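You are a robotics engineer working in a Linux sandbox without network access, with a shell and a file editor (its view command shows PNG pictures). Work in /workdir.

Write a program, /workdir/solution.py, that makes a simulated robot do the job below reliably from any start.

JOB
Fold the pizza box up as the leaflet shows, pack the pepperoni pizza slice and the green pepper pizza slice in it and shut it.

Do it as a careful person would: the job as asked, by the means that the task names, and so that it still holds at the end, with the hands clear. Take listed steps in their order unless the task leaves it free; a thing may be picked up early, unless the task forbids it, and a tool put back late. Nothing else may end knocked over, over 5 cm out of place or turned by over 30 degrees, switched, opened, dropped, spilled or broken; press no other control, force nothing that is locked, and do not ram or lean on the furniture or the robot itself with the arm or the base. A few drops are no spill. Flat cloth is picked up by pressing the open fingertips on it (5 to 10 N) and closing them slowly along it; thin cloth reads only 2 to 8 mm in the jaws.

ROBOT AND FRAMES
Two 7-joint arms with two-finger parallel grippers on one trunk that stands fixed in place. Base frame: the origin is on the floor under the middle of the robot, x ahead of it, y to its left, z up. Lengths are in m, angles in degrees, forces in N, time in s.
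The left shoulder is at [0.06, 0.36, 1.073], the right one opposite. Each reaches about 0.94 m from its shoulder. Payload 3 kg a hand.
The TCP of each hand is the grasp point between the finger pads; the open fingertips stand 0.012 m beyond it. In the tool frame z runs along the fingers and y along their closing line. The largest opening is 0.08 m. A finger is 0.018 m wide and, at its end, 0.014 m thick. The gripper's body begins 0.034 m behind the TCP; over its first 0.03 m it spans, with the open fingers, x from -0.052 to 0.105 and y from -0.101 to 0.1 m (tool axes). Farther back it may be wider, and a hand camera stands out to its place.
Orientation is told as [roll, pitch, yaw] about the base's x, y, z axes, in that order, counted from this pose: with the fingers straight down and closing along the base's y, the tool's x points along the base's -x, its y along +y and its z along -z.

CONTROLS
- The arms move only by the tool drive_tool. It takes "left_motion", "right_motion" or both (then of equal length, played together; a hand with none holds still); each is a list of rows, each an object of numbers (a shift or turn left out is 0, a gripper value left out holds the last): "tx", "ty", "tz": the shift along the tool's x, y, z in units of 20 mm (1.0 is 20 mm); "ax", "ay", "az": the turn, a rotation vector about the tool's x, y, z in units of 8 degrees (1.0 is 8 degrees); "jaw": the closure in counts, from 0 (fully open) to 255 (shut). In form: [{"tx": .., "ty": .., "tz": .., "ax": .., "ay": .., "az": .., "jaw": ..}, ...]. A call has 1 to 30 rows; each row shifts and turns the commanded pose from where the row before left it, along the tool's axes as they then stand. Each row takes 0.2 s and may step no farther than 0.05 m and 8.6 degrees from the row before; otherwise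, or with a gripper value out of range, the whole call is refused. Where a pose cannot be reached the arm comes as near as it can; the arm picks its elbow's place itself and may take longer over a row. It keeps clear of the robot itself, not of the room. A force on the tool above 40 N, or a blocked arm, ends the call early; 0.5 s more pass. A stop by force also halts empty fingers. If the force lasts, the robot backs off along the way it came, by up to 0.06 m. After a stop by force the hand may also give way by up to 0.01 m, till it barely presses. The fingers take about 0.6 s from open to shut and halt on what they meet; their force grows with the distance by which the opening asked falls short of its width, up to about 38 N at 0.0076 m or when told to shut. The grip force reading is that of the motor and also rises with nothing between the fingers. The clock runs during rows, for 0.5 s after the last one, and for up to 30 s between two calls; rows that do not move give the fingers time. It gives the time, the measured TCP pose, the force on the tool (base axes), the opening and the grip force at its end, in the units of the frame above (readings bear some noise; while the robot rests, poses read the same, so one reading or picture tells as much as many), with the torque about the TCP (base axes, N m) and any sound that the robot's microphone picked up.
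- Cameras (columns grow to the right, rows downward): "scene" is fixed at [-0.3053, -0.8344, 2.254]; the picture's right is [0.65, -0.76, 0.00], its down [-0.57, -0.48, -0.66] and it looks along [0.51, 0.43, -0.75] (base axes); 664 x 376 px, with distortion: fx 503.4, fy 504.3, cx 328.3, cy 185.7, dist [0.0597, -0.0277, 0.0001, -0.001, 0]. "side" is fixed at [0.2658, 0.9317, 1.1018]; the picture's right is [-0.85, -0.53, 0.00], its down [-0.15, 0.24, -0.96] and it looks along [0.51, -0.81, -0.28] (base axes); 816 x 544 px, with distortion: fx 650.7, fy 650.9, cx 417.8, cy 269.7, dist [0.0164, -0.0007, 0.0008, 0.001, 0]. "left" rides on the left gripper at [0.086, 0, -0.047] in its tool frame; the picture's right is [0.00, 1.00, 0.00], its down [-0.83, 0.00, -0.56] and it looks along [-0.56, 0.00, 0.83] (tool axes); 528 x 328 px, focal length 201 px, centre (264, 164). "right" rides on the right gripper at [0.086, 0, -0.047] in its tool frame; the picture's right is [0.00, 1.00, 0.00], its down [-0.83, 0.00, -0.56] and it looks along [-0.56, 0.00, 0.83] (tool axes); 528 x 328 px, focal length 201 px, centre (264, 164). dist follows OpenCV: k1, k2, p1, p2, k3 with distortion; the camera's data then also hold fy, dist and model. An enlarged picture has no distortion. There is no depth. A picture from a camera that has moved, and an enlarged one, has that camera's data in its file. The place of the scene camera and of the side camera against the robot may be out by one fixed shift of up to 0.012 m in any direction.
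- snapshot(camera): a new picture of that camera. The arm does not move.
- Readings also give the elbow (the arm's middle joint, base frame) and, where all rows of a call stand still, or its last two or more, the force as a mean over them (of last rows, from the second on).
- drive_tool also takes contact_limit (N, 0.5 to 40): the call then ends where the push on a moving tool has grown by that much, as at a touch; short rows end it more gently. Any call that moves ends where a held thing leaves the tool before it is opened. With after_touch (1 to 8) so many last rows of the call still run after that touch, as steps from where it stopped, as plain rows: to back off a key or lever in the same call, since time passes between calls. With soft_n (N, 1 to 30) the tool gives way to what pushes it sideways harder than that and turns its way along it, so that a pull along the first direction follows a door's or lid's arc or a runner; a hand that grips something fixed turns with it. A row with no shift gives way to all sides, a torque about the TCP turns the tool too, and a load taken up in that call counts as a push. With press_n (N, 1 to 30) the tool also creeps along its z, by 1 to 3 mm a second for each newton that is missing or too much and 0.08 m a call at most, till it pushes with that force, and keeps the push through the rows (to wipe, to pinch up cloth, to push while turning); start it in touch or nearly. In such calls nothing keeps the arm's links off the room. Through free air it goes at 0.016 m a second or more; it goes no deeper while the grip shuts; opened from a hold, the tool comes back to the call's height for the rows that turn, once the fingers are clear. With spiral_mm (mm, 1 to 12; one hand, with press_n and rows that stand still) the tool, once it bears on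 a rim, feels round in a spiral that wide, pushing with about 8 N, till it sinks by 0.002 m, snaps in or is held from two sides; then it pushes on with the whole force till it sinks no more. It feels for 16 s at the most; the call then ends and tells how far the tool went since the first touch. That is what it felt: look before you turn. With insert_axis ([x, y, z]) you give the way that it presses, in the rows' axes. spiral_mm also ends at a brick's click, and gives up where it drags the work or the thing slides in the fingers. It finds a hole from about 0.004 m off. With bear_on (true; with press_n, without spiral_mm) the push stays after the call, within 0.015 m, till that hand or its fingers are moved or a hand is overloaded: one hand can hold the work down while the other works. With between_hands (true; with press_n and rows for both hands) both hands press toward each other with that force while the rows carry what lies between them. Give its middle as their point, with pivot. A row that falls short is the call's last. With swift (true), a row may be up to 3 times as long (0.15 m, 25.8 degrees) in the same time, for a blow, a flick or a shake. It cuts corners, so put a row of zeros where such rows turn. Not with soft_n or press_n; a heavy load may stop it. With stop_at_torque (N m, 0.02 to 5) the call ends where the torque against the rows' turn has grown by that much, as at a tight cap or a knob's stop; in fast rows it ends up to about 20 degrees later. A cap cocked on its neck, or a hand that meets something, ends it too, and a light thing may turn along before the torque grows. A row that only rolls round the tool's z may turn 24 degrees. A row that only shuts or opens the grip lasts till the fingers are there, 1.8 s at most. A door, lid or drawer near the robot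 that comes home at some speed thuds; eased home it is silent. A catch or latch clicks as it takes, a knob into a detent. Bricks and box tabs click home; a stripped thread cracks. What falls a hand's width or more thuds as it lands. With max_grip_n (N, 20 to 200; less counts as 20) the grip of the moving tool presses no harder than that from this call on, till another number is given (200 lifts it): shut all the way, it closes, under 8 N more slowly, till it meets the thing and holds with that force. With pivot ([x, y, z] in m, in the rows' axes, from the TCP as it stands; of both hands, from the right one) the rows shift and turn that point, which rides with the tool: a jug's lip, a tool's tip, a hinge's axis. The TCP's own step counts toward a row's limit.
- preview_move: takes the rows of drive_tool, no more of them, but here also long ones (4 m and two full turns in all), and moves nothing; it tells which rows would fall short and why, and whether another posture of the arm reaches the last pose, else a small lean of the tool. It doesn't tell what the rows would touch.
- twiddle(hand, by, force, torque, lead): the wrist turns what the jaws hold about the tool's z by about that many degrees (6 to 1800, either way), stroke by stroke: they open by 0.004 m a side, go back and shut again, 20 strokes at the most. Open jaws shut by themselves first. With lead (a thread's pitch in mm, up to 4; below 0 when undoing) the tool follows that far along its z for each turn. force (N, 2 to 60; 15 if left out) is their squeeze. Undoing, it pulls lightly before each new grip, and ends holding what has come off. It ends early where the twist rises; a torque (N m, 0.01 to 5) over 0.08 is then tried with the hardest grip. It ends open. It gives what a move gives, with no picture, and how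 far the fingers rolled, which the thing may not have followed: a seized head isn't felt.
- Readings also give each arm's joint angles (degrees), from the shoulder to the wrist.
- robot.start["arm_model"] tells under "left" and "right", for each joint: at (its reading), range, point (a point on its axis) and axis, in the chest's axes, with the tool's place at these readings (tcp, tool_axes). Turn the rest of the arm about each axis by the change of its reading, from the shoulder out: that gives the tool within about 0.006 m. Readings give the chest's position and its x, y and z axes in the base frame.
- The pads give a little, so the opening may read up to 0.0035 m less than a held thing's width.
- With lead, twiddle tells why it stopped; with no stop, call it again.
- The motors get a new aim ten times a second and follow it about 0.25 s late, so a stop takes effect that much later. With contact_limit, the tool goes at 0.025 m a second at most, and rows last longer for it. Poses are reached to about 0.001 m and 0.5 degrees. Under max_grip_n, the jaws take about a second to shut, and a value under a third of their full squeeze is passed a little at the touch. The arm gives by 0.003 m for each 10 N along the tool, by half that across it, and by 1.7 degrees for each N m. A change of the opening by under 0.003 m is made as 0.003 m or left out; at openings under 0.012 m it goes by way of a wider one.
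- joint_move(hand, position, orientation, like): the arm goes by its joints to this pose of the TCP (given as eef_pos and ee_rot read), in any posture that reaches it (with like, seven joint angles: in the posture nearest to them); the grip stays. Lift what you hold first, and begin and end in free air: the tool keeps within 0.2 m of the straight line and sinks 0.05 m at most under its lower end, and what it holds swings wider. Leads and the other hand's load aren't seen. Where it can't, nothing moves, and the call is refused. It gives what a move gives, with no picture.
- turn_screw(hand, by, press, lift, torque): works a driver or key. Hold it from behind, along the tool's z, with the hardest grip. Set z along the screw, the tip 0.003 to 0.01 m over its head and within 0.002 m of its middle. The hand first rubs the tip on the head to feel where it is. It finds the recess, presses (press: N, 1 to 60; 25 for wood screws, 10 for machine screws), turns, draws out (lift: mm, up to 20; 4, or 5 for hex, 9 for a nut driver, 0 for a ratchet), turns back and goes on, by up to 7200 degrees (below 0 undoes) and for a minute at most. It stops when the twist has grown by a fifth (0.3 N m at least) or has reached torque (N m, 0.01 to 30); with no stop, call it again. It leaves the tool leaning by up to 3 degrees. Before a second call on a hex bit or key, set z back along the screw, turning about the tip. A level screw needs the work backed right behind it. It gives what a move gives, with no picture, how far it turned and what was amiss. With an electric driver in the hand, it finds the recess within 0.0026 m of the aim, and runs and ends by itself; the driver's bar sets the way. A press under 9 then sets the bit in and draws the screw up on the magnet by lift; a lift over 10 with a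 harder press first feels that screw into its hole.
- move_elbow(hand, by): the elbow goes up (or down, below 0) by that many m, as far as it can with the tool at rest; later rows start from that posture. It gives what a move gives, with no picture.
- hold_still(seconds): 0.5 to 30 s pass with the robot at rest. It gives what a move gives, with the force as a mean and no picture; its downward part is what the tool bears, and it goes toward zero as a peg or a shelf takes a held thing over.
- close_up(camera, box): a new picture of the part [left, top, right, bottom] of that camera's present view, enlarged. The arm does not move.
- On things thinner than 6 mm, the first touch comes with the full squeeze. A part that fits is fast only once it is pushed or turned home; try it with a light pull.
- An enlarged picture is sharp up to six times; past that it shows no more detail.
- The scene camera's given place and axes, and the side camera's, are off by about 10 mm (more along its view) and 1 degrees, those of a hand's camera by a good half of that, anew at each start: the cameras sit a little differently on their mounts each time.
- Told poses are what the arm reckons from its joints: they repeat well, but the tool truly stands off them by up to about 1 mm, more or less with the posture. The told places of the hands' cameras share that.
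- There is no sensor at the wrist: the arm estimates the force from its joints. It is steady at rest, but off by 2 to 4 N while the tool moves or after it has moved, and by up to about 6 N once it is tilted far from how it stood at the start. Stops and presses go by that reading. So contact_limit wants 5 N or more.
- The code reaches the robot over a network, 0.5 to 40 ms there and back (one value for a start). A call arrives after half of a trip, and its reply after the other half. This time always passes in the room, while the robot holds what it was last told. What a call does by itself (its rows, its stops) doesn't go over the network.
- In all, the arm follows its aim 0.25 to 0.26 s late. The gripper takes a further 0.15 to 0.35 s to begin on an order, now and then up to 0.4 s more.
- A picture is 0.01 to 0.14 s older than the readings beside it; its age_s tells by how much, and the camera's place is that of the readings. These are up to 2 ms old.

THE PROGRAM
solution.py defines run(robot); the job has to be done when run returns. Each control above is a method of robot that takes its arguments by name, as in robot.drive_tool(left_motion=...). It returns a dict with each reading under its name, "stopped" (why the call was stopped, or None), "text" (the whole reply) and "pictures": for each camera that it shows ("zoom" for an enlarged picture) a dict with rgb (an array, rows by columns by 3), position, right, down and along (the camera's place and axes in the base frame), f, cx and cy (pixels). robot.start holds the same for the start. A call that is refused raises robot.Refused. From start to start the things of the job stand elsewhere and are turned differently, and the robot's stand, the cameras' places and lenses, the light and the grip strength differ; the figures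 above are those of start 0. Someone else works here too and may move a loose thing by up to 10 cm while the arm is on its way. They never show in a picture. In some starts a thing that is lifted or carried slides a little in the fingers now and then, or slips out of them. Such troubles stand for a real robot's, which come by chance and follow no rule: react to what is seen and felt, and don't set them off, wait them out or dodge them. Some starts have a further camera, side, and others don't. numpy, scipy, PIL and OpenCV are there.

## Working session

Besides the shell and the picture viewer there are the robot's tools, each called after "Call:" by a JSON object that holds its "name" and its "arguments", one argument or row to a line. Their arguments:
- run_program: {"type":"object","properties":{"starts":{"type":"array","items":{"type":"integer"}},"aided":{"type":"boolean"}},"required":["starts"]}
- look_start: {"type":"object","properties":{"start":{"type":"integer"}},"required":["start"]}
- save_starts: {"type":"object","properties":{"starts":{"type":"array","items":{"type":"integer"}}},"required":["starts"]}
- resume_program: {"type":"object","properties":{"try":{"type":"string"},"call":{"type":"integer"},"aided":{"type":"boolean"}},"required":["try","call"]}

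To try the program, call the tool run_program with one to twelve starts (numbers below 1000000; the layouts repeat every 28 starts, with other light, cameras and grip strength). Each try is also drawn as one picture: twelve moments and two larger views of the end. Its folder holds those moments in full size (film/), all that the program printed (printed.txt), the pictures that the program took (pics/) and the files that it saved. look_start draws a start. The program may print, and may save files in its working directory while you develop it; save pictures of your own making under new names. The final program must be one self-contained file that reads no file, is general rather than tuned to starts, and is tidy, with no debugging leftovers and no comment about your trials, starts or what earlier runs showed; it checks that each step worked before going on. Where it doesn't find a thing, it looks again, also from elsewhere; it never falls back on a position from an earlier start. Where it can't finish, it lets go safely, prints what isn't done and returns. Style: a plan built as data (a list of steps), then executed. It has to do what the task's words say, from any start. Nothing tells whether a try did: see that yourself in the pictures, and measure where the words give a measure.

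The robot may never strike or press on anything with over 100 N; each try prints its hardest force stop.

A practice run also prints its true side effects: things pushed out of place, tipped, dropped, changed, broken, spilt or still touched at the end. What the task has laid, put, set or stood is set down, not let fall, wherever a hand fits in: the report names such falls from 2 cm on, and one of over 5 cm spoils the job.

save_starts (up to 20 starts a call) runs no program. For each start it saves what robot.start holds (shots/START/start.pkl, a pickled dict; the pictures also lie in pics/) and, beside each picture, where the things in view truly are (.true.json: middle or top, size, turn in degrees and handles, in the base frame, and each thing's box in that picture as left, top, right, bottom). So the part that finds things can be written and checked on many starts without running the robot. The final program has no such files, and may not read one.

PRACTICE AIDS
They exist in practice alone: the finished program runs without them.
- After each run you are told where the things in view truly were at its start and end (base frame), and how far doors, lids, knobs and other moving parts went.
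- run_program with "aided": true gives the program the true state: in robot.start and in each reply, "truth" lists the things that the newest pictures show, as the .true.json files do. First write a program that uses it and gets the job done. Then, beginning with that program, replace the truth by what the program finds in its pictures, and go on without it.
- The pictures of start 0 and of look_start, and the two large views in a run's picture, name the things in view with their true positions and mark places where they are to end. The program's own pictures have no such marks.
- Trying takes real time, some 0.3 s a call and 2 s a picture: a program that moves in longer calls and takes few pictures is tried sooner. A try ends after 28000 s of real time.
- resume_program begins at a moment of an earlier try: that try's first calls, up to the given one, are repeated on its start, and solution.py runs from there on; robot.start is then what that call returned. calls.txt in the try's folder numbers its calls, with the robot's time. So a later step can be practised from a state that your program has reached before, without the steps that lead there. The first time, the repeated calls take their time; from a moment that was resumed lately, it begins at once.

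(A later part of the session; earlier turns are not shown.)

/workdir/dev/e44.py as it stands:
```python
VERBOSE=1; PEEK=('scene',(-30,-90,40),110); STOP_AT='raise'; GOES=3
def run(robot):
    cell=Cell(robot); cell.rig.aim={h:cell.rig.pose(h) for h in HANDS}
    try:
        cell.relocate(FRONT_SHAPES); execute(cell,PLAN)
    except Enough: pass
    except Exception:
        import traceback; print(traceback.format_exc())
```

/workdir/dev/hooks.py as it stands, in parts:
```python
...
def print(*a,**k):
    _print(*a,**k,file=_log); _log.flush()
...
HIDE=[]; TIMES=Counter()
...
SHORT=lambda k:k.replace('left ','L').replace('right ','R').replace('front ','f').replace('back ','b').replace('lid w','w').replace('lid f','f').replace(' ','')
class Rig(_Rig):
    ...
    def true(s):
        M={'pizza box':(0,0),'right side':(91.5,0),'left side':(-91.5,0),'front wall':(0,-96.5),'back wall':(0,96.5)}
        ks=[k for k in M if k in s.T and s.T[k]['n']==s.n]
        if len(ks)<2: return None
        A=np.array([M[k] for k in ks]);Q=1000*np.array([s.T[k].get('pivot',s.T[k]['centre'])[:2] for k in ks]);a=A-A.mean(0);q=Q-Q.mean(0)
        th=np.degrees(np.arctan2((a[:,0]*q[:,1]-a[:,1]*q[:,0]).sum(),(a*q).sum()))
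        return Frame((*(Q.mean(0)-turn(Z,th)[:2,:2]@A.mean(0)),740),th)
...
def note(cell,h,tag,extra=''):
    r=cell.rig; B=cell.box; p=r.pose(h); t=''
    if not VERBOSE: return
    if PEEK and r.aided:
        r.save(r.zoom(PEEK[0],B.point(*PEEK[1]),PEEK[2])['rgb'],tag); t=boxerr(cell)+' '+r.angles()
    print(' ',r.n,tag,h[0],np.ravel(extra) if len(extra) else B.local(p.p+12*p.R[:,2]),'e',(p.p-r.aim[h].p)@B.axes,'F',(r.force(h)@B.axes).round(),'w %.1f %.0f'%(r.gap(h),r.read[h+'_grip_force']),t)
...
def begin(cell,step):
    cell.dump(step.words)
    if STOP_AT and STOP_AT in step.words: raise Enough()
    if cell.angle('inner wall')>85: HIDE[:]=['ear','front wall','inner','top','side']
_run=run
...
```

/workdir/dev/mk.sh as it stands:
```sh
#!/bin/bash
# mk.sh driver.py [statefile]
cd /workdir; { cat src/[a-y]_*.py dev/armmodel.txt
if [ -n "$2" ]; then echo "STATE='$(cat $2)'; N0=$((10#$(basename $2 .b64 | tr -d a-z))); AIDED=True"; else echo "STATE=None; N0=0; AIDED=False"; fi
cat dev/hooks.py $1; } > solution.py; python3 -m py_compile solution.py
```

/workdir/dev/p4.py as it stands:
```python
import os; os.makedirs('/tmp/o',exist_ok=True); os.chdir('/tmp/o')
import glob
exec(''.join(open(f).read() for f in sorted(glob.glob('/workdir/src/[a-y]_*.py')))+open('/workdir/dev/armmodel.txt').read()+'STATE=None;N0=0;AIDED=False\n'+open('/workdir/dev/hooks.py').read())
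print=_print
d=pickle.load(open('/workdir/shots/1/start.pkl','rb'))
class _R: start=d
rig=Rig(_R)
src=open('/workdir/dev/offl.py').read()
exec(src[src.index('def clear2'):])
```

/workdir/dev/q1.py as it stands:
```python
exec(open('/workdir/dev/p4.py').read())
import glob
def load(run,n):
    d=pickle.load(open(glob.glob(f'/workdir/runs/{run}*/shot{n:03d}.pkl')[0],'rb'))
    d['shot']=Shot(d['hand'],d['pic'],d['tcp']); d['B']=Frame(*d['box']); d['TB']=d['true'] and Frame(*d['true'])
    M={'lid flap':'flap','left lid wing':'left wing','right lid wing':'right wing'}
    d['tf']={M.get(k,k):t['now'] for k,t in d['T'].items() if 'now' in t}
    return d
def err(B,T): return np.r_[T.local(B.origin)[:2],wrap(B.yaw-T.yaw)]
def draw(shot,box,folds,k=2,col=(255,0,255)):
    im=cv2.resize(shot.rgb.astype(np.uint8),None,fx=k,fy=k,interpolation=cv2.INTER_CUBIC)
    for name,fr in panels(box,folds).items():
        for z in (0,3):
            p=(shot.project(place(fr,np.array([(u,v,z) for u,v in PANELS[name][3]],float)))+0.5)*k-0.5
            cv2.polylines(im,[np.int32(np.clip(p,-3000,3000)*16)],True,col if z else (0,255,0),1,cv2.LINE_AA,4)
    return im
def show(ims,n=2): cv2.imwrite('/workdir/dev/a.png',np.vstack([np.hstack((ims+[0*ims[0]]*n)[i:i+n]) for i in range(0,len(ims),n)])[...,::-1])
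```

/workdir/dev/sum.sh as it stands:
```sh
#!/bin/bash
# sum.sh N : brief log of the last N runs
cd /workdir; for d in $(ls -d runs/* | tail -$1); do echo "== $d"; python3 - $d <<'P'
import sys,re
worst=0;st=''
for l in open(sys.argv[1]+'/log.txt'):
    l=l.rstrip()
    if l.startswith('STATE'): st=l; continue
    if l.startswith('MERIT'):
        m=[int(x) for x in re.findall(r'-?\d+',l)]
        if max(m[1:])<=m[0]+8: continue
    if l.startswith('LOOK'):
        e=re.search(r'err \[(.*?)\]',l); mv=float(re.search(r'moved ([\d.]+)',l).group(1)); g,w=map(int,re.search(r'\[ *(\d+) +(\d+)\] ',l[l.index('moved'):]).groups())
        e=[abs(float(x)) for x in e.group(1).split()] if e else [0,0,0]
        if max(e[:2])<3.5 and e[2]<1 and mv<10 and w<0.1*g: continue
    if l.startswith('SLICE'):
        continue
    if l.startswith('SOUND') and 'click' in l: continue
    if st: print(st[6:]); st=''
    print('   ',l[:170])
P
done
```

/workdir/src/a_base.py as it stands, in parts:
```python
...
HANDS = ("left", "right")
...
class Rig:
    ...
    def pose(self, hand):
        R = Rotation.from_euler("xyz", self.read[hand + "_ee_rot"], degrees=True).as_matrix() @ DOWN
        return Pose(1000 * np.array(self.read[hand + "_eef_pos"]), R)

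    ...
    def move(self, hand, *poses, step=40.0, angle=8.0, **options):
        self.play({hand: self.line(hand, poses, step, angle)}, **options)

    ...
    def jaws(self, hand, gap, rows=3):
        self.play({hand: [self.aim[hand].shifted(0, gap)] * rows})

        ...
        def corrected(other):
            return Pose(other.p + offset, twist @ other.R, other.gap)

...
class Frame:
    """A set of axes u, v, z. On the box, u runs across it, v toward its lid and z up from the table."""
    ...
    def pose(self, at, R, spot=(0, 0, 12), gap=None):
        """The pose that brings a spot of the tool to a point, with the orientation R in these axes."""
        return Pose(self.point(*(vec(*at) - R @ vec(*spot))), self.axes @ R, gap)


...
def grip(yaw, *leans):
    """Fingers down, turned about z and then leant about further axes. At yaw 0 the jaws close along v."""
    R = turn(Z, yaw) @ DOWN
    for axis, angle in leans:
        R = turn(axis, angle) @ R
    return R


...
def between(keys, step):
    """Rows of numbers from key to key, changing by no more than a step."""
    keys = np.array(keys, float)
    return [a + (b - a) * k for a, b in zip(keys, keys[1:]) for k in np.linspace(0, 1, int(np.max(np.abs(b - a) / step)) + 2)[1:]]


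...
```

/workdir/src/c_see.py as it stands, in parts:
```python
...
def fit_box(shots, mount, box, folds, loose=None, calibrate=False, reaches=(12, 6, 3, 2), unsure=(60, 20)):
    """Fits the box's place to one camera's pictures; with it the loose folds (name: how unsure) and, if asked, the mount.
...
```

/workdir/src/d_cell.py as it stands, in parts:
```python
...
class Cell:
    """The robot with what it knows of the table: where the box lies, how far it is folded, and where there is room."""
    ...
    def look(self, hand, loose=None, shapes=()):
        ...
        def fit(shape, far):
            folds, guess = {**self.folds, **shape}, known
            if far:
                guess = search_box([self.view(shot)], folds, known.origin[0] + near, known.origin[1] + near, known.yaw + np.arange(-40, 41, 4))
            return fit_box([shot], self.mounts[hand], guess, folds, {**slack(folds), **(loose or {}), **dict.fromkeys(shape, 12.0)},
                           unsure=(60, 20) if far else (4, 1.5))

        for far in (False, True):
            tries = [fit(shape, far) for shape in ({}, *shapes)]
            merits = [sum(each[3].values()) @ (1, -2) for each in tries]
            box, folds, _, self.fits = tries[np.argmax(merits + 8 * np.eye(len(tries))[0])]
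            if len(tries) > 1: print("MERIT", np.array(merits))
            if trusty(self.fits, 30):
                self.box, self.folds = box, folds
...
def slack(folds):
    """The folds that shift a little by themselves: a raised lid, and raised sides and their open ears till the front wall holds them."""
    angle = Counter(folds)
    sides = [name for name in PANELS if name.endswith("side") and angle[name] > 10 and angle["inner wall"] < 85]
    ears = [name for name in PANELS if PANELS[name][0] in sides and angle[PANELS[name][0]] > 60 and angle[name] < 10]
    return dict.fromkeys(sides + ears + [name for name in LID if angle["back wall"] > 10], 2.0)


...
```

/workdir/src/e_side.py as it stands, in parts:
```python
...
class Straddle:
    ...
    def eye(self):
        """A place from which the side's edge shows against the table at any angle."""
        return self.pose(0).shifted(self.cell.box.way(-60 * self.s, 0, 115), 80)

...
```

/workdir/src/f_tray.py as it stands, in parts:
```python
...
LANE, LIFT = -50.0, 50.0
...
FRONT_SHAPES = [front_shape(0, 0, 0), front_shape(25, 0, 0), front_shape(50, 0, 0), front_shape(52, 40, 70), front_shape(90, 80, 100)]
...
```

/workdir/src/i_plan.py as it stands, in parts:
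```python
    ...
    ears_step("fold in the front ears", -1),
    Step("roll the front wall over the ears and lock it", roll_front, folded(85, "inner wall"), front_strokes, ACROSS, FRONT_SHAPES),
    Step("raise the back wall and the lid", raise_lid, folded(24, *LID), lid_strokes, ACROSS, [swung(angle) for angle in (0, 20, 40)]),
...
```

Call:
{"name": "resume_program", "arguments": {
  "try": "080_start1",
  "call": 302,
  "aided": true
}}

```text
start 1: the program ran to its end; ended at 635 s after 2 calls; force stops 0; side effects: none; picture: runs/084_start1/film.png
truly, at the start (base frame, m): pizza box middle [0.642, 0.087, 0.741], turned -3.0 degrees; pepperoni pizza slice middle [0.618, -0.292, 0.761], turned -115.0 degrees; pizza box inside top [0.642, 0.088, 0.743], turned -3.0 degrees; green pepper pizza slice middle [0.759, -0.367, 0.761], turned -120.0 degrees; pizza box left back ear middle [0.532, 0.212, 0.741], turned to 0.0 degrees (shut 90.0, open 0.0); pizza box back wall middle [0.648, 0.207, 0.741], turned to -0.0 degrees (shut 90.0, open 0.0); pizza box left side middle [0.526, 0.092, 0.741], turned to 0.0 degrees (shut 90.0, open 0.0); pizza box left lid wing middle [0.548, 0.331, 0.741], turned to 0.0 degrees (shut 90.0, open 0.0); pizza box lid middle [0.653, 0.323, 0.741], turned to 0.0 degrees (shut 90.0, open 0.0); pizza box right back ear middle [0.763, 0.201, 0.741], turned to 0.0 degrees (shut 90.0, open 0.0); pizza box right side middle [0.757, 0.081, 0.741], turned to 0.0 degrees (shut 90.0, open 0.0); pizza box left front ear middle [0.521, -0.03, 0.741], turned to -0.0 degrees (shut 90.0, open 0.0); serving board middle [0.688, -0.329, 0.746], turned -118.0 degrees; pizza box front wall middle [0.636, -0.034, 0.741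], turned to -0.0 degrees (shut 90.0, open 0.0); pizza box wall top middle [0.635, -0.061, 0.741], turned to -0.0 degrees (shut 90.0, open 0.0); pizza box right lid wing middle [0.759, 0.321, 0.741], turned to 0.0 degrees (shut 90.0, open 0.0)
truly, at the end (base frame, m): pizza box middle [0.573, 0.141, 0.741], turned -3.0 degrees; pepperoni pizza slice middle [0.618, -0.292, 0.761], turned -115.0 degrees; pizza box inside top [0.573, 0.143, 0.743], turned -3.0 degrees; green pepper pizza slice middle [0.759, -0.367, 0.761], turned -120.0 degrees; pizza box right side middle [0.667, 0.137, 0.765], turned to 83.1 degrees (shut 90.0, open 0.0); pizza box right back ear middle [0.645, 0.234, 0.769], turned to 83.7 degrees (shut 90.0, open 0.0); pizza box right front ear middle [0.633, 0.043, 0.769], turned to 85.3 degrees (shut 90.0, open 0.0); pizza box inner wall middle [0.568, 0.038, 0.794], turned to 70.9 degrees (shut 90.0, open 0.0); pizza box back wall middle [0.578, 0.262, 0.741], turned to 0.0 degrees (shut 90.0, open 0.0); pizza box wall top middle [0.567, 0.015, 0.783], turned to 38.6 degrees (shut 90.0, open 0.0); pizza box left back ear middle [0.511, 0.24, 0.768], turned to 84.3 degrees (shut 90.0, open 0.0); pizza box front wall middle [0.567, 0.03, 0.761], turned to 52.1 degrees (shut 90.0, open 0.0); pizza box left side middle [0.479, 0.146, 0.766], turned to 84.9 degrees (shut 90.0, open 0.0); pizza box left front ear middle [0.504, 0.05, 0.768], turned to 87.3 degrees (shut 90.0, open 0.0); pizza box right lid wing middle [0.69, 0.375, 0.742], turned to 0.1 degrees (shut 90.0, open 0.0); box leaflet middle [0.976, 0.227, 0.873], turned -82.0 degrees
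truly, parts that move: pizza box left back ear turns from 90 (shut) to 0 (open) degrees: 0 at the start, 0 to 84.3 on the way, 84.3 at the end; pizza box back wall turns from 90 (shut) to 0 (open) degrees: -0 at the start, -0.5 to 0.1 on the way, 0 at the end; pizza box left side turns from 90 (shut) to 0 (open) degrees: 0 at the start, 0 to 90.1 on the way, 84.9 at the end; pizza box left lid wing turns from 90 (shut) to 0 (open) degrees: 0 at the start, 0 to 0.1 on the way, 0.1 at the end; pizza box lid turns from 90 (shut) to 0 (open) degrees: 0 at the start, -0.1 to 0.1 on the way, -0 at the end; pizza box right back ear turns from 90 (shut) to 0 (open) degrees: 0 at the start, 0 to 83.8 on the way, 83.7 at the end; pizza box right side turns from 90 (shut) to 0 (open) degrees: 0 at the start, 0 to 88.3 on the way, 83.1 at the end; pizza box left front ear turns from 90 (shut) to 0 (open) degrees: -0 at the start, -0 to 97 on the way, 87.3 at the end
```

```bash
cd /workdir && cat $(ls -d runs/* | tail -1)/log.txt | cut -c1-260
```

```text
MERIT [140  78 128 135 229 251]
LOOK 304 l [573. 141.  -3.] moved 2.2 err [ 0.4 -0.4  0.1] [263   6] fwall=40 innerwall=120 Lbear=86 Lfear=86 Lside=77 Rbear=86 Rfear=86 Rside=80 walltop=84 | fwall=52 innerwall=71 Lbear=84 Lfear=87 Lside=85 Rbear=84 Rfear=85 Rside=83 walltop=39
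STATE 304 raise the back wall and the lid
```

```bash
cd /workdir && sed -i 's/folded(85, "inner wall"), front_strokes/folded(78, "front wall"), front_strokes/' src/i_plan.py && sed -i 's/angle\["inner wall"\] < 85\]/angle["front wall"] < 78]/' src/d_cell.py && sed -i "s/if cell.angle('inner wall')>85/if cell.angle('front wall')>78/" dev/hooks.py && dev/mk.sh dev/e44.py runs/080_start1/state302.b64; grep -h "fwall" runs/080_start{3,4,11,16}/log.txt | cut -c1-220
```

```text
LOOK 272 r [661. 110.  -7.] moved 2.9 err [ 0.7 -0.3  0.4] [59  0] fwall=90 innerwall=100 Lbear=86 Lfear=90 Lside=90 Rbear=86 Rfear=90 Rside=90 walltop=80 | fwall=90 innerwall=100 Lbear=85 Lfear=90 Lside=90 Rbear=84 Rfea
LOOK 318 r [551. 261.  -0.] moved 2.3 err [ 1.1 -0.6  0.3] [39  0] fwall=90 innerwall=100 Lbear=86 Lfear=90 Lside=90 Rbear=86 Rfear=90 Rside=90 walltop=80 | fwall=90 innerwall=98 Lbear=84 Lfear=90 Lside=90 Rbear=82 Rfear
LOOK 305 r [671. 162. -15.] moved 6.9 err [0.6 1.  0.9] [84  0] fwall=89 innerwall=100 Lbear=86 Lfear=90 Lside=90 Rbear=86 Rfear=90 Rside=90 walltop=80 | fwall=90 innerwall=99 Lbear=85 Lfear=90 Lside=90 Rbear=82 Rfear=90
LOOK 326 r [551. 290.  -5.] moved 3.3 err [ 0.9 -0.7  0. ] [52  0] fwall=90 innerwall=100 Lbear=86 Lfear=90 Lside=90 Rbear=86 Rfear=90 Rside=90 walltop=80 | fwall=90 innerwall=98 Lbear=84 Lfear=90 Lside=89 Rbear=83 Rfear
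```

Call:
{"name": "resume_program", "arguments": {
  "try": "080_start1",
  "call": 302,
  "aided": true
}}

```text
start 1: the program ran to its end; ended at 680 s after 24 calls; force stops 0; side effects: none; picture: runs/085_start1/film.png
truly, at the start (base frame, m): pizza box middle [0.642, 0.087, 0.741], turned -3.0 degrees; pepperoni pizza slice middle [0.618, -0.292, 0.761], turned -115.0 degrees; pizza box inside top [0.642, 0.088, 0.743], turned -3.0 degrees; green pepper pizza slice middle [0.759, -0.367, 0.761], turned -120.0 degrees; pizza box left back ear middle [0.532, 0.212, 0.741], turned to 0.0 degrees (shut 90.0, open 0.0); pizza box back wall middle [0.648, 0.207, 0.741], turned to -0.0 degrees (shut 90.0, open 0.0); pizza box left side middle [0.526, 0.092, 0.741], turned to 0.0 degrees (shut 90.0, open 0.0); pizza box left lid wing middle [0.548, 0.331, 0.741], turned to 0.0 degrees (shut 90.0, open 0.0); pizza box lid middle [0.653, 0.323, 0.741], turned to 0.0 degrees (shut 90.0, open 0.0); pizza box right back ear middle [0.763, 0.201, 0.741], turned to 0.0 degrees (shut 90.0, open 0.0); pizza box right side middle [0.757, 0.081, 0.741], turned to 0.0 degrees (shut 90.0, open 0.0); pizza box left front ear middle [0.521, -0.03, 0.741], turned to -0.0 degrees (shut 90.0, open 0.0); serving board middle [0.688, -0.329, 0.746], turned -118.0 degrees; pizza box front wall middle [0.636, -0.034, 0.741], turned to -0.0 degrees (shut 90.0, open 0.0); pizza box wall top middle [0.635, -0.061, 0.741], turned to -0.0 degrees (shut 90.0, open 0.0); pizza box right lid wing middle [0.759, 0.321, 0.741], turned to 0.0 degrees (shut 90.0, open 0.0)
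truly, at the end (base frame, m): pizza box middle [0.573, 0.141, 0.741], turned -3.0 degrees; pepperoni pizza slice middle [0.618, -0.292, 0.761], turned -115.0 degrees; pizza box inside top [0.573, 0.143, 0.743], turned -3.0 degrees; green pepper pizza slice middle [0.759, -0.367, 0.761], turned -120.0 degrees; pizza box left lid wing middle [0.479, 0.386, 0.742], turned to 0.1 degrees (shut 90.0, open 0.0); pizza box lid flap middle [0.589, 0.488, 0.742], turned to 0.0 degrees (shut 90.0, open 0.0); pizza box lid middle [0.584, 0.377, 0.741], turned to -0.0 degrees (shut 90.0, open 0.0); pizza box left back ear middle [0.511, 0.24, 0.768], turned to 84.3 degrees (shut 90.0, open 0.0)
truly, parts that move: pizza box left back ear turns from 90 (shut) to 0 (open) degrees: 0 at the start, 0 to 84.3 on the way, 84.3 at the end; pizza box back wall turns from 90 (shut) to 0 (open) degrees: -0 at the start, -0 to -0 on the way, 0 at the end; pizza box left side turns from 90 (shut) to 0 (open) degrees: 0 at the start, 0 to 84.9 on the way, 84.9 at the end; pizza box left lid wing turns from 90 (shut) to 0 (open) degrees: 0 at the start, 0 to 0.1 on the way, 0.1 at the end; pizza box lid turns from 90 (shut) to 0 (open) degrees: 0 at the start, 0 to 0 on the way, -0 at the end; pizza box right back ear turns from 90 (shut) to 0 (open) degrees: 0 at the start, 0 to 83.7 on the way, 83.7 at the end; pizza box right side turns from 90 (shut) to 0 (open) degrees: 0 at the start, 0 to 83.1 on the way, 83.1 at the end; pizza box left front ear turns from 90 (shut) to 0 (open) degrees: -0 at the start, -0 to 87.3 on the way, 87.3 at the end
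```

```bash
cd /workdir && cat $(ls -d runs/* | tail -1)/log.txt | cut -c1-260
```

```text
MERIT [142  78 129 136 230 238]
LOOK 304 l [573. 141.  -3.] moved 2.4 err [ 0.4 -0.1  0.1] [260  11] fwall=40 innerwall=116 Lbear=86 Lfear=86 Lside=77 Rbear=86 Rfear=86 Rside=80 walltop=85 | fwall=52 innerwall=71 Lbear=84 Lfear=87 Lside=85 Rbear=84 Rfear=85 Rside=83 walltop=39
STATE 304 roll the front wall over the ears and lock it
LOST 307 left [91 35] fwall=52 innerwall=71 Lbear=84 Lfear=87 Lside=85 Rbear=84 Rfear=85 Rside=83 walltop=39
Could not roll the front wall over the ears and lock it: the box is not where it was.
STATE 314 roll the front wall over the ears and lock it
MERIT [259  71 129 129 225  12]
LOOK 316 l [573. 141.  -3.] moved 0.5 err [ 0.8 -0.1  0.2] [269   5] fwall=40 innerwall=116 Lbear=86 Lfear=86 Lside=78 Rbear=86 Rfear=86 Rside=82 walltop=85 | fwall=52 innerwall=71 Lbear=84 Lfear=87 Lside=85 Rbear=84 Rfear=85 Rside=83 walltop=39
STATE 316 roll the front wall over the ears and lock it
LOST 319 left [96 38] fwall=52 innerwall=71 Lbear=84 Lfear=87 Lside=85 Rbear=84 Rfear=85 Rside=83 walltop=39
Could not roll the front wall over the ears and lock it: the box is not where it was.
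```

```bash
cd /workdir && cat > /tmp/t4.py <<'E'
exec(open('/workdir/dev/q1.py').read())
ims=[]
for n in (304,307):
    d=load('085',n); shot=d['shot'].corrected(d['mount'])
    ims.append(draw(shot,d['TB'],d['tf']))
    for shape in FRONT_SHAPES[3:]:
      for unsure in (12,5):
        f={**d['folds'],**shape}
        b,ff,_,fits=fit_box([d['shot']],d['mount'],d['TB'],f,{**slack(f),**dict.fromkeys(shape,unsure)},unsure=(4,1.5))
        print(n,unsure,err(b,d['TB']),{SHORT(k):round(v) for k,v in ff.items()},sum(fits.values()),{SHORT(k):tuple(map(int,v)) for k,v in fits.items() if 'wall' in k})
show(ims,1)
E
python3 /tmp/t4.py
```

```text
304 12 [0.1 0.1 0.1] {'Lside': 79, 'Lfear': 86, 'Lbear': 86, 'Rside': 81, 'Rfear': 86, 'Rbear': 86, 'fwall': 51, 'walltop': 36, 'innerwall': 71} [230   0] {'fwall': (8, 0), 'walltop': (25, 0), 'innerwall': (23, 0), 'bwall': (12, 0)}
304 5 [0.1 0.2 0.1] {'Lside': 79, 'Lfear': 86, 'Lbear': 86, 'Rside': 81, 'Rfear': 86, 'Rbear': 86, 'fwall': 50, 'walltop': 38, 'innerwall': 70} [230   0] {'fwall': (8, 0), 'walltop': (25, 0), 'innerwall': (23, 0), 'bwall': (12, 0)}
304 12 [0.4 0.1 0.1] {'Lside': 77, 'Lfear': 86, 'Lbear': 86, 'Rside': 80, 'Rfear': 86, 'Rbear': 86, 'fwall': 40, 'walltop': 86, 'innerwall': 100} [232  51] {'fwall': (18, 13), 'walltop': (37, 13), 'innerwall': (0, 21), 'bwall': (12, 0)}
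304 5 [0.  0.1 0.1] {'Lside': 77, 'Lfear': 86, 'Lbear': 86, 'Rside': 80, 'Rfear': 86, 'Rbear': 86, 'fwall': 91, 'walltop': 80, 'innerwall': 100} [180  66] {'fwall': (2, 26), 'walltop': (0, 22), 'innerwall': (0, 0), 'bwall': (12, 0)}
307 12 [ 1.5 -1.9  0.1] {'Lside': 84, 'Lfear': 86, 'Lbear': 86, 'Rside': 81, 'Rfear': 86, 'Rbear': 86, 'fwall': 69, 'walltop': 40, 'innerwall': 55} [122   7] {'fwall': (0, 0), 'walltop': (24, 0), 'innerwall': (39, 7), 'bwall': (0, 0)}
307 5 [ 1.5 -1.8  0.1] {'Lside': 84, 'Lfear': 86, 'Lbear': 86, 'Rside': 82, 'Rfear': 86, 'Rbear': 86, 'fwall': 63, 'walltop': 37, 'innerwall': 64} [125   6] {'fwall': (0, 0), 'walltop': (24, 0), 'innerwall': (40, 6), 'bwall': (0, 0)}
307 12 [ 5.5 -4.9  1.4] {'Lside': 77, 'Lfear': 86, 'Lbear': 86, 'Rside': 80, 'Rfear': 86, 'Rbear': 86, 'fwall': 71, 'walltop': 34, 'innerwall': 104} [87 17] {'fwall': (0, 0), 'walltop': (22, 2), 'innerwall': (22, 3), 'bwall': (2, 0)}
307 5 [ 5.1 -4.5  2.1] {'Lside': 77, 'Lfear': 86, 'Lbear': 86, 'Rside': 80, 'Rfear': 86, 'Rbear': 86, 'fwall': 77, 'walltop': 77, 'innerwall': 92} [87 46] {'fwall': (1, 0), 'walltop': (42, 4), 'innerwall': (21, 4), 'bwall': (2, 0)}
```

View /workdir/dev/a.png

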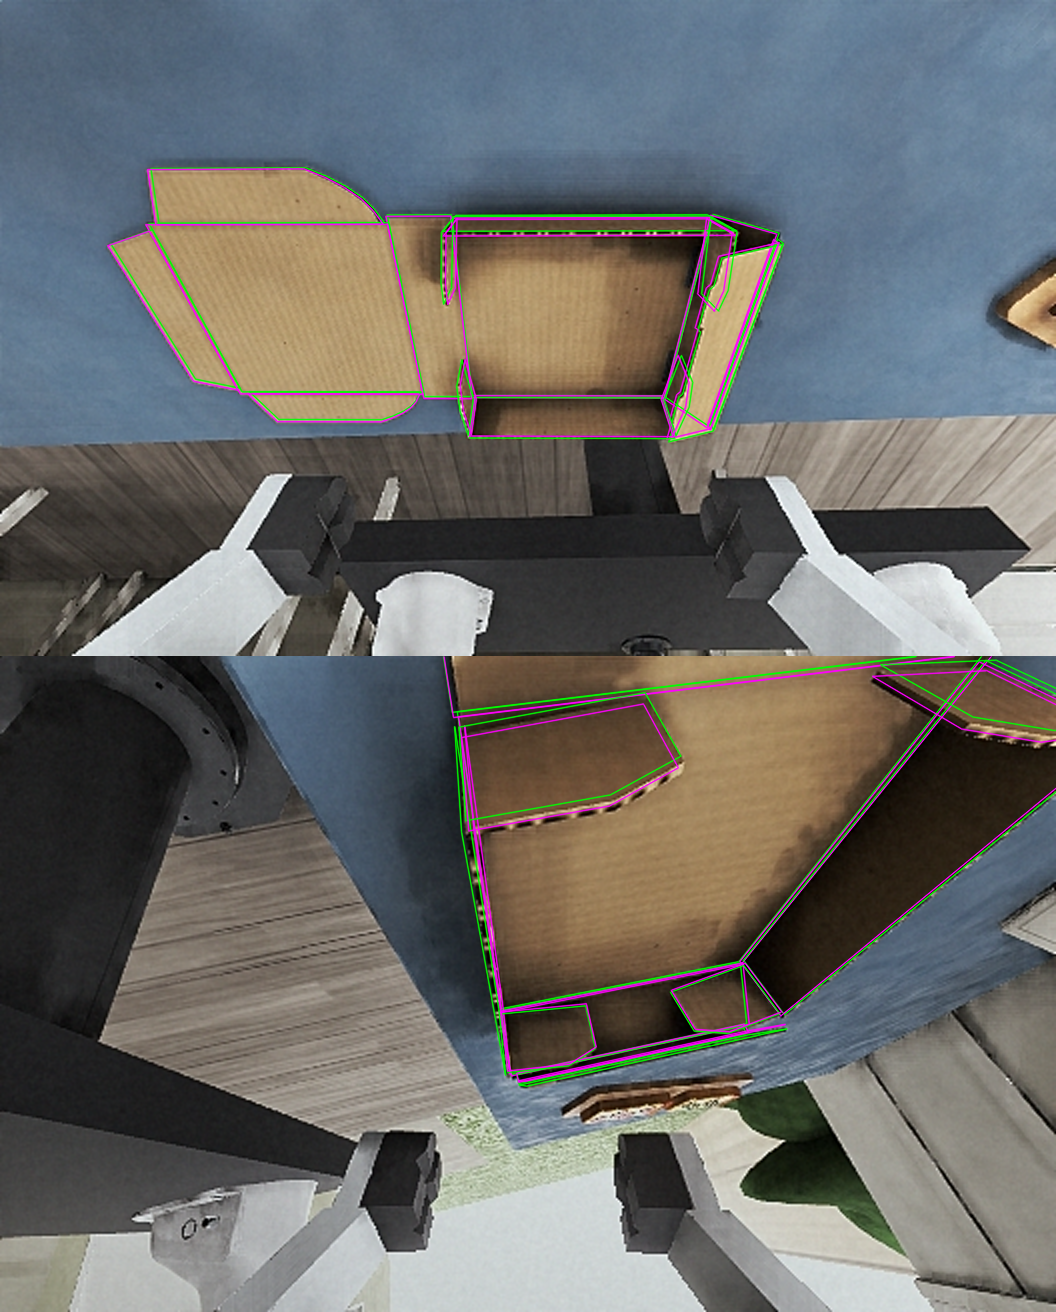

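```bash
cd /workdir && python3 - <<'E'
def sub(p,old,new):
    s=open(p).read(); assert old in s,(p,old); open(p,'w').write(s.replace(old,new))
sub('src/d_cell.py','''            return fit_box([shot], self.mounts[hand], guess, folds, {**slack(folds), **(loose or {}), **dict.fromkeys(shape, 12.0)},
                           unsure=(60, 20) if far else (4, 1.5))

        for far in (False, True):
            tries = [fit(shape, far) for shape in ({}, *shapes)]
            merits = [sum(each[3].values()) @ (1, -2) for each in tries]
            box, folds, _, self.fits = tries[np.argmax(merits + 8 * np.eye(len(tries))[0])]
            if len(tries) > 1: print("MERIT", np.array(merits))
''','''            free = {**slack(folds), **(loose or {}), **dict.fromkeys(shape, 12.0)}
            box, folds, _, fits = fit_box([shot], self.mounts[hand], guess, folds, free, unsure=(60, 20) if far else (4, 1.5))
            doubt = 8 + sum((folds[name] - angle) ** 2 for name, angle in shape.items()) / 50 if shape else 0
            return sum(fits.values()) @ (1, -2) - doubt, box, folds, fits

        for far in (False, True):
            tries = [fit(shape, far) for shape in ({}, *shapes)]
            _, box, folds, self.fits = max(tries, key=lambda each: each[0])
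            if len(tries) > 1: print("MERIT", np.array([each[0] for each in tries]).round())
''')
sub('dev/sum.sh',"if max(m[1:])<=m[0]+8: continue","if max(m[1:])<=m[0]: continue")
E
dev/mk.sh dev/e44.py runs/080_start1/state302.b64
```

```text
(no output)
```

Call:
{"name": "resume_program", "arguments": {
  "try": "080_start1",
  "call": 302,
  "aided": true
}}

```text
start 1: the program ran to its end; ended at 787 s after 72 calls; force stops 1, the hardest at 44 N; side effects: none; picture: runs/086_start1/film.png
truly, at the start (base frame, m): pizza box middle [0.642, 0.087, 0.741], turned -3.0 degrees; pepperoni pizza slice middle [0.618, -0.292, 0.761], turned -115.0 degrees; pizza box inside top [0.642, 0.088, 0.743], turned -3.0 degrees; green pepper pizza slice middle [0.759, -0.367, 0.761], turned -120.0 degrees; pizza box left back ear middle [0.532, 0.212, 0.741], turned to 0.0 degrees (shut 90.0, open 0.0); pizza box back wall middle [0.648, 0.207, 0.741], turned to -0.0 degrees (shut 90.0, open 0.0); pizza box left side middle [0.526, 0.092, 0.741], turned to 0.0 degrees (shut 90.0, open 0.0); pizza box left lid wing middle [0.548, 0.331, 0.741], turned to 0.0 degrees (shut 90.0, open 0.0); pizza box lid middle [0.653, 0.323, 0.741], turned to 0.0 degrees (shut 90.0, open 0.0); pizza box right back ear middle [0.763, 0.201, 0.741], turned to 0.0 degrees (shut 90.0, open 0.0); pizza box right side middle [0.757, 0.081, 0.741], turned to 0.0 degrees (shut 90.0, open 0.0); pizza box left front ear middle [0.521, -0.03, 0.741], turned to -0.0 degrees (shut 90.0, open 0.0); serving board middle [0.688, -0.329, 0.746], turned -118.0 degrees; pizza box front wall middle [0.636, -0.034, 0.741], turned to -0.0 degrees (shut 90.0, open 0.0); pizza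 box wall top middle [0.635, -0.061, 0.741], turned to -0.0 degrees (shut 90.0, open 0.0); pizza box right lid wing middle [0.759, 0.321, 0.741], turned to 0.0 degrees (shut 90.0, open 0.0)
truly, at the end (base frame, m): pizza box middle [0.576, 0.138, 0.741], turned -3.0 degrees; pepperoni pizza slice middle [0.618, -0.292, 0.761], turned -115.0 degrees; pizza box inside top [0.576, 0.14, 0.743], turned -3.0 degrees; green pepper pizza slice middle [0.759, -0.367, 0.761], turned -120.0 degrees; pizza box left lid wing middle [0.483, 0.383, 0.742], turned to 0.1 degrees (shut 90.0, open 0.0); pizza box lid flap middle [0.595, 0.485, 0.742], turned to 0.0 degrees (shut 90.0, open 0.0); pizza box lid middle [0.589, 0.374, 0.741], turned to 0.0 degrees (shut 90.0, open 0.0); pizza box left back ear middle [0.514, 0.238, 0.768], turned to 84.2 degrees (shut 90.0, open 0.0)
truly, parts that move: pizza box left back ear turns from 90 (shut) to 0 (open) degrees: 0 at the start, 0 to 84.3 on the way, 84.2 at the end; pizza box back wall turns from 90 (shut) to 0 (open) degrees: -0 at the start, -0.3 to 0.2 on the way, -0 at the end; pizza box left side turns from 90 (shut) to 0 (open) degrees: 0 at the start, 0 to 90 on the way, 84.9 at the end; pizza box left lid wing turns from 90 (shut) to 0 (open) degrees: 0 at the start, 0 to 0.1 on the way, 0.1 at the end; pizza box lid turns from 90 (shut) to 0 (open) degrees: 0 at the start, -0.1 to 0.2 on the way, 0 at the end; pizza box right back ear turns from 90 (shut) to 0 (open) degrees: 0 at the start, 0 to 83.7 on the way, 83.6 at the end; pizza box right side turns from 90 (shut) to 0 (open) degrees: 0 at the start, 0 to 88.1 on the way, 83.1 at the end; pizza box left front ear turns from 90 (shut) to 0 (open) degrees: -0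 at the start, -0 to 90.9 on the way, 87.3 at the end
```

```bash
cd /workdir && cat $(ls -d runs/* | tail -1)/log.txt | cut -c1-260
```

```text
MERIT [140.  69. 113. 130. 221. -13.]
LOOK 304 l [573. 142.  -3.] moved 2.8 err [0.5 0.3 0.1] [230   0] fwall=51 innerwall=73 Lbear=86 Lfear=86 Lside=79 Rbear=86 Rfear=86 Rside=80 walltop=33 | fwall=52 innerwall=71 Lbear=84 Lfear=87 Lside=85 Rbear=84 Rfear=85 Rside=83 walltop=39
STATE 304 roll the front wall over the ears and lock it
LOOK 307 l [574. 149.  -3.] moved 8.1 err [ 1.5  7.3 -0.4] [80  2] fwall=51 innerwall=73 Lbear=86 Lfear=86 Lside=85 Rbear=86 Rfear=86 Rside=78 walltop=33 | fwall=52 innerwall=71 Lbear=84 Lfear=87 Lside=85 Rbear=84 Rfear=85 Rside=83 walltop=39
STOP 314 drive_tool stopped in row 29 (right hand): the force on the tool passed [(array([-1., -1.,  2.]), 38.6)]
Could not roll the front wall over the ears and lock it: stopped in row 29 (right hand): the force on the tool passed its limit at 44 N (the readings are from after the stop); the commanded pose is now the measured one.
STATE 327 roll the front wall over the ears and lock it
MERIT [239. 160. 122. 133. 231.  87.]
LOOK 329 l [575. 139.  -3.] moved 9.9 err [0.9 1.8 0. ] [239   0] fwall=51 innerwall=73 Lbear=86 Lfear=86 Lside=86 Rbear=86 Rfear=86 Rside=76 walltop=33 | fwall=52 innerwall=68 Lbear=84 Lfear=87 Lside=85 Rbear=84 Rfear=85 Rside=83 walltop=38
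STATE 329 roll the front wall over the ears and lock it
LOOK 332 l [575. 138.  -3.] moved 1.3 err [ 1.2  1.1 -0.2] [71  2] fwall=51 innerwall=73 Lbear=86 Lfear=86 Lside=85 Rbear=86 Rfear=86 Rside=77 walltop=33 | fwall=52 innerwall=68 Lbear=84 Lfear=87 Lside=85 Rbear=84 Rfear=85 Rside=83 walltop=38
STOP 340 drive_tool stopped in row 10 (right hand): the held thing left the tool [(array([ 1.,  5., -2.]), 22.6)]
  344 rolled r [-48.8 -89.2  13.4] e [ 1.2 -1.1  0.4] F [ 0.  3. -1.] w 22.6 1 err [-0.9  0.4 -0.2] fwall=89 innerwall=107 Lbear=84 Lfear=90 Lside=90 Rbear=84 Rfear=90 Rside=88 walltop=56
Could not roll the front wall over the ears and lock it: the tabs did not click home.
```

```bash
cd /workdir && cat runs/082_start1/log.txt | cut -c1-260; grep -n "LOOK 2[56]" runs/080_start1/log.txt | cut -c1-200; cat dev/vs.py
```

```text
STATE 255 roll the front wall over the ears and lock it
LOOK 259 l [571. 139.  -3.] moved 3.6 err [ 0.7 -1.1  0.1] [91  0] Lbear=86 Lfear=86 Lside=80 Rbear=86 Rfear=86 Rside=79 | Lbear=84 Lfear=87 Lside=80 Rbear=84 Rfear=85 Rside=79
  267 near r [ -49.8 -224.1   26.2] e [ 0.3  0.2 -0.6] F [ 1.  1. -2.] w 20.7 0 err [ 2.6 -1.7 -0. ] Lbear=84 Lfear=87 Lside=76 Rbear=84 Rfear=85 Rside=79
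  269 edge r [ -49.7 -218.2   27.2] e [ 0.3 -1.4  0.4] F [ 1. -2. -3.] w 19.9 0 err [ 2.6 -3.3 -0. ] Lbear=84 Lfear=87 Lside=76 Rbear=84 Rfear=85 Rside=79
  272 down r [ -48.6 -206.1   27.1] e [ 1.5 -3.1  1.3] F [ 3. -6.  0.] w 19.1 0 err [-0.3 -5.   0.1] fwall=11 innerwall=11 Lbear=84 Lfear=87 Lside=90 Rbear=84 Rfear=85 Rside=79 walltop=12
  274 up r [ -50.  -120.7   82.3] e [ 0.  -0.4  0.5] F [ 2. -1.  1.] w 20.3 0 err [-0.3 -5.   0.1] fwall=80 innerwall=6 Lbear=84 Lfear=89 Lside=90 Rbear=84 Rfear=87 Rside=79 walltop=8
  276 over r [-49.7 -95.3  51.9] e [ 0.2 -0.5  2.3] F [3. 1. 6.] w 58.9 2 err [-0.7 -4.8 -0.2] fwall=91 innerwall=13 Lbear=84 Lfear=96 Lside=90 Rbear=84 Rfear=96 Rside=79 walltop=35
  279 rolled r [-50.3 -85.2  14.9] e [-0.3  2.8  1.9] F [-1.  5.  4.] w 23.0 2 err [-0.4 -3.4 -0. ] fwall=89 innerwall=70 Lbear=84 Lfear=90 Lside=90 Rbear=84 Rfear=90 Rside=89 walltop=91
SOUND 282 heard: click, click
LOOK 288 r [570. 142.  -3.] moved 2.9 err [-1.3  0.5  0.1] [54  0] fwall=89 innerwall=100 Lbear=86 Lfear=90 Lside=90 Rbear=86 Rfear=90 Rside=90 walltop=80 | fwall=90 innerwall=100 Lbear=84 Lfear=90 Lside=90 Rbear=84 Rfear=90 Rside=89 walltop=79
STATE 288 raise the back wall and the lid
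ENOUGH
41:LOOK 255 r [569. 142.  -3.] moved 0.6 err [-1.5  1.4 -0. ] [161   0] Lbear=86 Lfear=86 Lside=77 Rbear=86 Rfear=86 Rside=80 | Lbear=84 Lfear=87 Lside=80 Rbear=84 Rfear=85 Rside=79
43:LOOK 259 l [573. 139.  -3.] moved 5.4 err [ 2.7 -1.5  0.2] [88  2] Lbear=86 Lfear=86 Lside=77 Rbear=86 Rfear=86 Rside=80 | Lbear=84 Lfear=87 Lside=80 Rbear=84 Rfear=85 Rside=79
import sys,glob,cv2,numpy as np
d=sorted(glob.glob('/workdir/runs/*'))[-1] if len(sys.argv)<2 or sys.argv[1]=='-' else '/workdir/runs/'+sys.argv[1]
fs=sorted(glob.glob(d+'/v*.png')); 
if len(sys.argv)>2: fs=[fs[int(i)] for i in sys.argv[2:]]
ims=[]
for f in fs:
    im=cv2.imread(f); im=cv2.resize(im,(500,int(500*im.shape[0]/im.shape[1]))); im=cv2.resize(im,(500,300)); cv2.putText(im,f.split('/')[-1][:-4],(3,14),0,0.5,(0,255,255),1); ims.append(im)
cv2.imwrite('/workdir/dev/a.png',np.vstack([np.hstack((ims+[0*ims[0]]*2)[i:i+3]) for i in range(0,len(ims),3)]))
```

```bash
cd /workdir && sed -n '338,350p' runs/086_start1/calls.txt; ls runs/086_start1/ | head -30; cat > dev/e45.py <<'E'
VERBOSE=1; PEEK=('scene',(-30,-90,40),70)
def run(robot):
    cell=Cell(robot); rig=cell.rig; rig.n=344; rig.aim={h:rig.pose(h) for h in HANDS}; hand='right'
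    HIDE[:]=['ear','side']
    box=cell.box=Frame((575,138,740),-3.1)
    note(cell,hand,'start'); cell.box=box=rig.true()
    rig.jaws(hand, 0, 6); note(cell,hand,'shut')
    at=lambda v,z,lean,gap=None: box.pose((LANE, v, z), grip(180, (U, lean)), (0, 0, 3.5),gap)
    for keys in ([(-93,22,0), (-91, 23, 12)],[(-91, 23, 12), (-93, 24, 24)], [(-93, 24, 24), (-93, 22, 10), (-93, 21, 0)], [(-93, 21, 0), (-93, 17, -4)]):
        rig.move(hand, *(at(*k) for k in between(keys, (1, 0.7, 2)))); note(cell,hand,str(keys[-1]))
    rig.move(hand,at(-93,20,0)); rig.jaws(hand,14,4); note(cell,hand,'loose')
    for z in (17,15,13.5,12.5):
        rig.move(hand,at(-93,z,0),step=1); note(cell,hand,z)
    rig.jaws(hand,0,6); note(cell,hand,'shut')
E
dev/mk.sh dev/e45.py runs/086_start1/state329.b64
```

```text
338 710.0 s drive_tool
339 716.6 s drive_tool
340 720.1 s drive_tool
341 720.8 s drive_tool
342 721.5 s drive_tool
343 721.5 s snapshot
344 721.5 s close_up
345 723.8 s drive_tool
346 727.1 s drive_tool
347 730.5 s drive_tool
348 732.2 s drive_tool
349 735.5 s drive_tool
350 738.8 s drive_tool
calls.txt
film
film.png
log.txt
pics
printed.txt
shot304.pkl
shot307.pkl
shot329.pkl
shot332.pkl
solution.py
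state304.b64
state327.b64
state329.b64
v344_rolled.png
```

Call:
{"name": "resume_program", "arguments": {
  "try": "086_start1",
  "call": 344,
  "aided": true
}}

```text
start 1: the program ran to its end; ended at 744 s after 25 calls; force stops 1, the hardest at 44 N; side effects: pizza box front is still touched; pizza box inner is still touched; pizza box left side is still touched; pizza box roll is still touched; picture: runs/087_start1/film.png
truly, at the start (base frame, m): pizza box middle [0.642, 0.087, 0.741], turned -3.0 degrees; pepperoni pizza slice middle [0.618, -0.292, 0.761], turned -115.0 degrees; pizza box inside top [0.642, 0.088, 0.743], turned -3.0 degrees; green pepper pizza slice middle [0.759, -0.367, 0.761], turned -120.0 degrees; pizza box left back ear middle [0.532, 0.212, 0.741], turned to 0.0 degrees (shut 90.0, open 0.0); pizza box back wall middle [0.648, 0.207, 0.741], turned to -0.0 degrees (shut 90.0, open 0.0); pizza box left side middle [0.526, 0.092, 0.741], turned to 0.0 degrees (shut 90.0, open 0.0); pizza box left lid wing middle [0.548, 0.331, 0.741], turned to 0.0 degrees (shut 90.0, open 0.0); pizza box lid middle [0.653, 0.323, 0.741], turned to 0.0 degrees (shut 90.0, open 0.0); pizza box right back ear middle [0.763, 0.201, 0.741], turned to 0.0 degrees (shut 90.0, open 0.0); pizza box right side middle [0.757, 0.081, 0.741], turned to 0.0 degrees (shut 90.0, open 0.0); pizza box left front ear middle [0.521, -0.03, 0.741], turned to -0.0 degrees (shut 90.0, open 0.0); serving board middle [0.688, -0.329, 0.746], turned -118.0 degrees; pizza box front wall middle [0.636, -0.034, 0.741], turned to -0.0 degrees (shut 90.0, open 0.0); pizza box wall top middle [0.635, -0.061, 0.741], turned to -0.0 degrees (shut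 90.0, open 0.0); pizza box right lid wing middle [0.759, 0.321, 0.741], turned to 0.0 degrees (shut 90.0, open 0.0)
truly, at the end (base frame, m): pizza box middle [0.576, 0.139, 0.741], turned -3.0 degrees; pepperoni pizza slice middle [0.618, -0.292, 0.761], turned -115.0 degrees; pizza box inside top [0.576, 0.14, 0.743], turned -3.0 degrees; green pepper pizza slice middle [0.759, -0.367, 0.761], turned -120.0 degrees; pizza box left front ear middle [0.509, 0.049, 0.766], turned to 89.6 degrees (shut 90.0, open 0.0); pizza box left back ear middle [0.516, 0.238, 0.766], turned to 84.2 degrees (shut 90.0, open 0.0); pizza box front wall middle [0.571, 0.042, 0.766], turned to 90.0 degrees (shut 90.0, open 0.0); pizza box inner wall middle [0.572, 0.049, 0.768], turned to 110.1 degrees (shut 90.0, open 0.0); pizza box wall top middle [0.571, 0.046, 0.791], turned to 70.0 degrees (shut 90.0, open 0.0); pizza box left side middle [0.485, 0.143, 0.766], turned to 89.5 degrees (shut 90.0, open 0.0); pizza box back wall middle [0.583, 0.259, 0.741], turned to 0.1 degrees (shut 90.0, open 0.0); pizza box right front ear middle [0.634, 0.042, 0.766], turned to 89.6 degrees (shut 90.0, open 0.0); pizza box right back ear middle [0.647, 0.231, 0.766], turned to 83.6 degrees (shut 90.0, open 0.0); pizza box right side middle [0.668, 0.134, 0.766], turned to 88.4 degrees (shut 90.0, open 0.0); pizza box left lid wing middle [0.483, 0.383, 0.742], turned to 0.1 degrees (shut 90.0, open 0.0); pizza box lid middle [0.589, 0.375, 0.742], turned to -0.1 degrees (shut 90.0, open 0.0)
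truly, parts that move: pizza box left back ear turns from 90 (shut) to 0 (open) degrees: 0 at the start, 0 to 84.3 on the way, 84.2 at the end; pizza box back wall turns from 90 (shut) to 0 (open) degrees: -0 at the start, -0.3 to 0.2 on the way, 0.1 at the end; pizza box left side turns from 90 (shut) to 0 (open) degrees: 0 at the start, 0 to 89.8 on the way, 89.5 at the end; pizza box left lid wing turns from 90 (shut) to 0 (open) degrees: 0 at the start, 0 to 0.1 on the way, 0.1 at the end; pizza box lid turns from 90 (shut) to 0 (open) degrees: 0 at the start, -0.1 to 0.2 on the way, -0.1 at the end; pizza box right back ear turns from 90 (shut) to 0 (open) degrees: 0 at the start, 0 to 83.7 on the way, 83.6 at the end; pizza box right side turns from 90 (shut) to 0 (open) degrees: 0 at the start, 0 to 88.4 on the way, 88.4 at the end; pizza box left front ear turns from 90 (shut) to 0 (open) degrees: -0 at the start, -0 to 90.9 on the way, 89.6 at the end
```

```bash
cd /workdir && cat $(ls -d runs/* | tail -1)/log.txt | cut -c1-260; python3 dev/vs.py
```

```text
  346 start r [-48.8 -88.7  13.5] e [0. 0. 0.] F [ 1.  3. -1.] w 22.6 0 err [-1.2  0.1 -0.1] fwall=89 innerwall=107 walltop=56
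  348 shut r [-49.7 -91.6  13.5] e [ 0.4 -3.1  0. ] F [-0. -4.  0.] w 9.0 21 err [-0.3 -2.  -0.5] fwall=90 innerwall=119 walltop=60
  350 (-91, 23, 12) r [-50.8 -89.8  14. ] e [-0.8 -0.4 -0.6] F [-1.  3. -2.] w 12.1 21 err [ 0.3 -1.4  0. ] fwall=90 innerwall=120 walltop=60
  352 (-93, 24, 24) r [-50.1 -88.5  15.5] e [-0.1  1.2 -0.6] F [-2.  8. -2.] w 16.4 22 err [ 0.1 -1.4  0. ] fwall=90 innerwall=120 walltop=59
  354 (-93, 21, 0) r [-49.9 -92.4  14.9] e [0.1 0.6 2.4] F [-4.  0.  7.] w 9.0 21 err [ 0.1 -1.   0. ] fwall=90 innerwall=116 walltop=63
  356 (-93, 17, -4) r [-49.8 -92.9  14.6] e [0.2 0.5 6.1] F [-5. -3. 14.] w 9.4 21 err [ 0.1 -1.   0. ] fwall=90 innerwall=116 walltop=64
  359 loose r [-50.2 -91.8  14.6] e [-0.2  1.2  3.1] F [ 0.  3. -0.] w 14.4 1 err [ 0.1 -1.   0. ] fwall=90 innerwall=112 walltop=62
  361 17 r [-50.8 -92.4   7.9] e [-0.8  0.6 -0.6] F [-0.  2.  3.] w 14.4 1 err [ 0.1 -1.   0. ] fwall=90 innerwall=114 walltop=62
  363 15 r [-50.2 -92.5   7. ] e [-0.3  0.5  0.5] F [-2.  3.  4.] w 14.4 1 err [ 0.  -0.8 -0.1] fwall=90 innerwall=114 walltop=62
  365 13.5 r [-50.2 -92.3   6.8] e [-0.2  0.7  1.8] F [-3.  1.  8.] w 14.4 1 err [ 0.  -0.8 -0.1] fwall=90 innerwall=112 walltop=64
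  367 12.5 r [-50.2 -92.2   6.8] e [-0.2  0.8  2.8] F [-3.  1.  8.] w 14.4 1 err [ 0.  -0.8 -0.1] fwall=90 innerwall=112 walltop=64
  369 shut r [-49.8 -92.7   6.2] e [0.1 0.3 2.2] F [-3.  1.  8.] w 9.0 21 err [ 0.  -0.8 -0.1] fwall=90 innerwall=110 walltop=70
```

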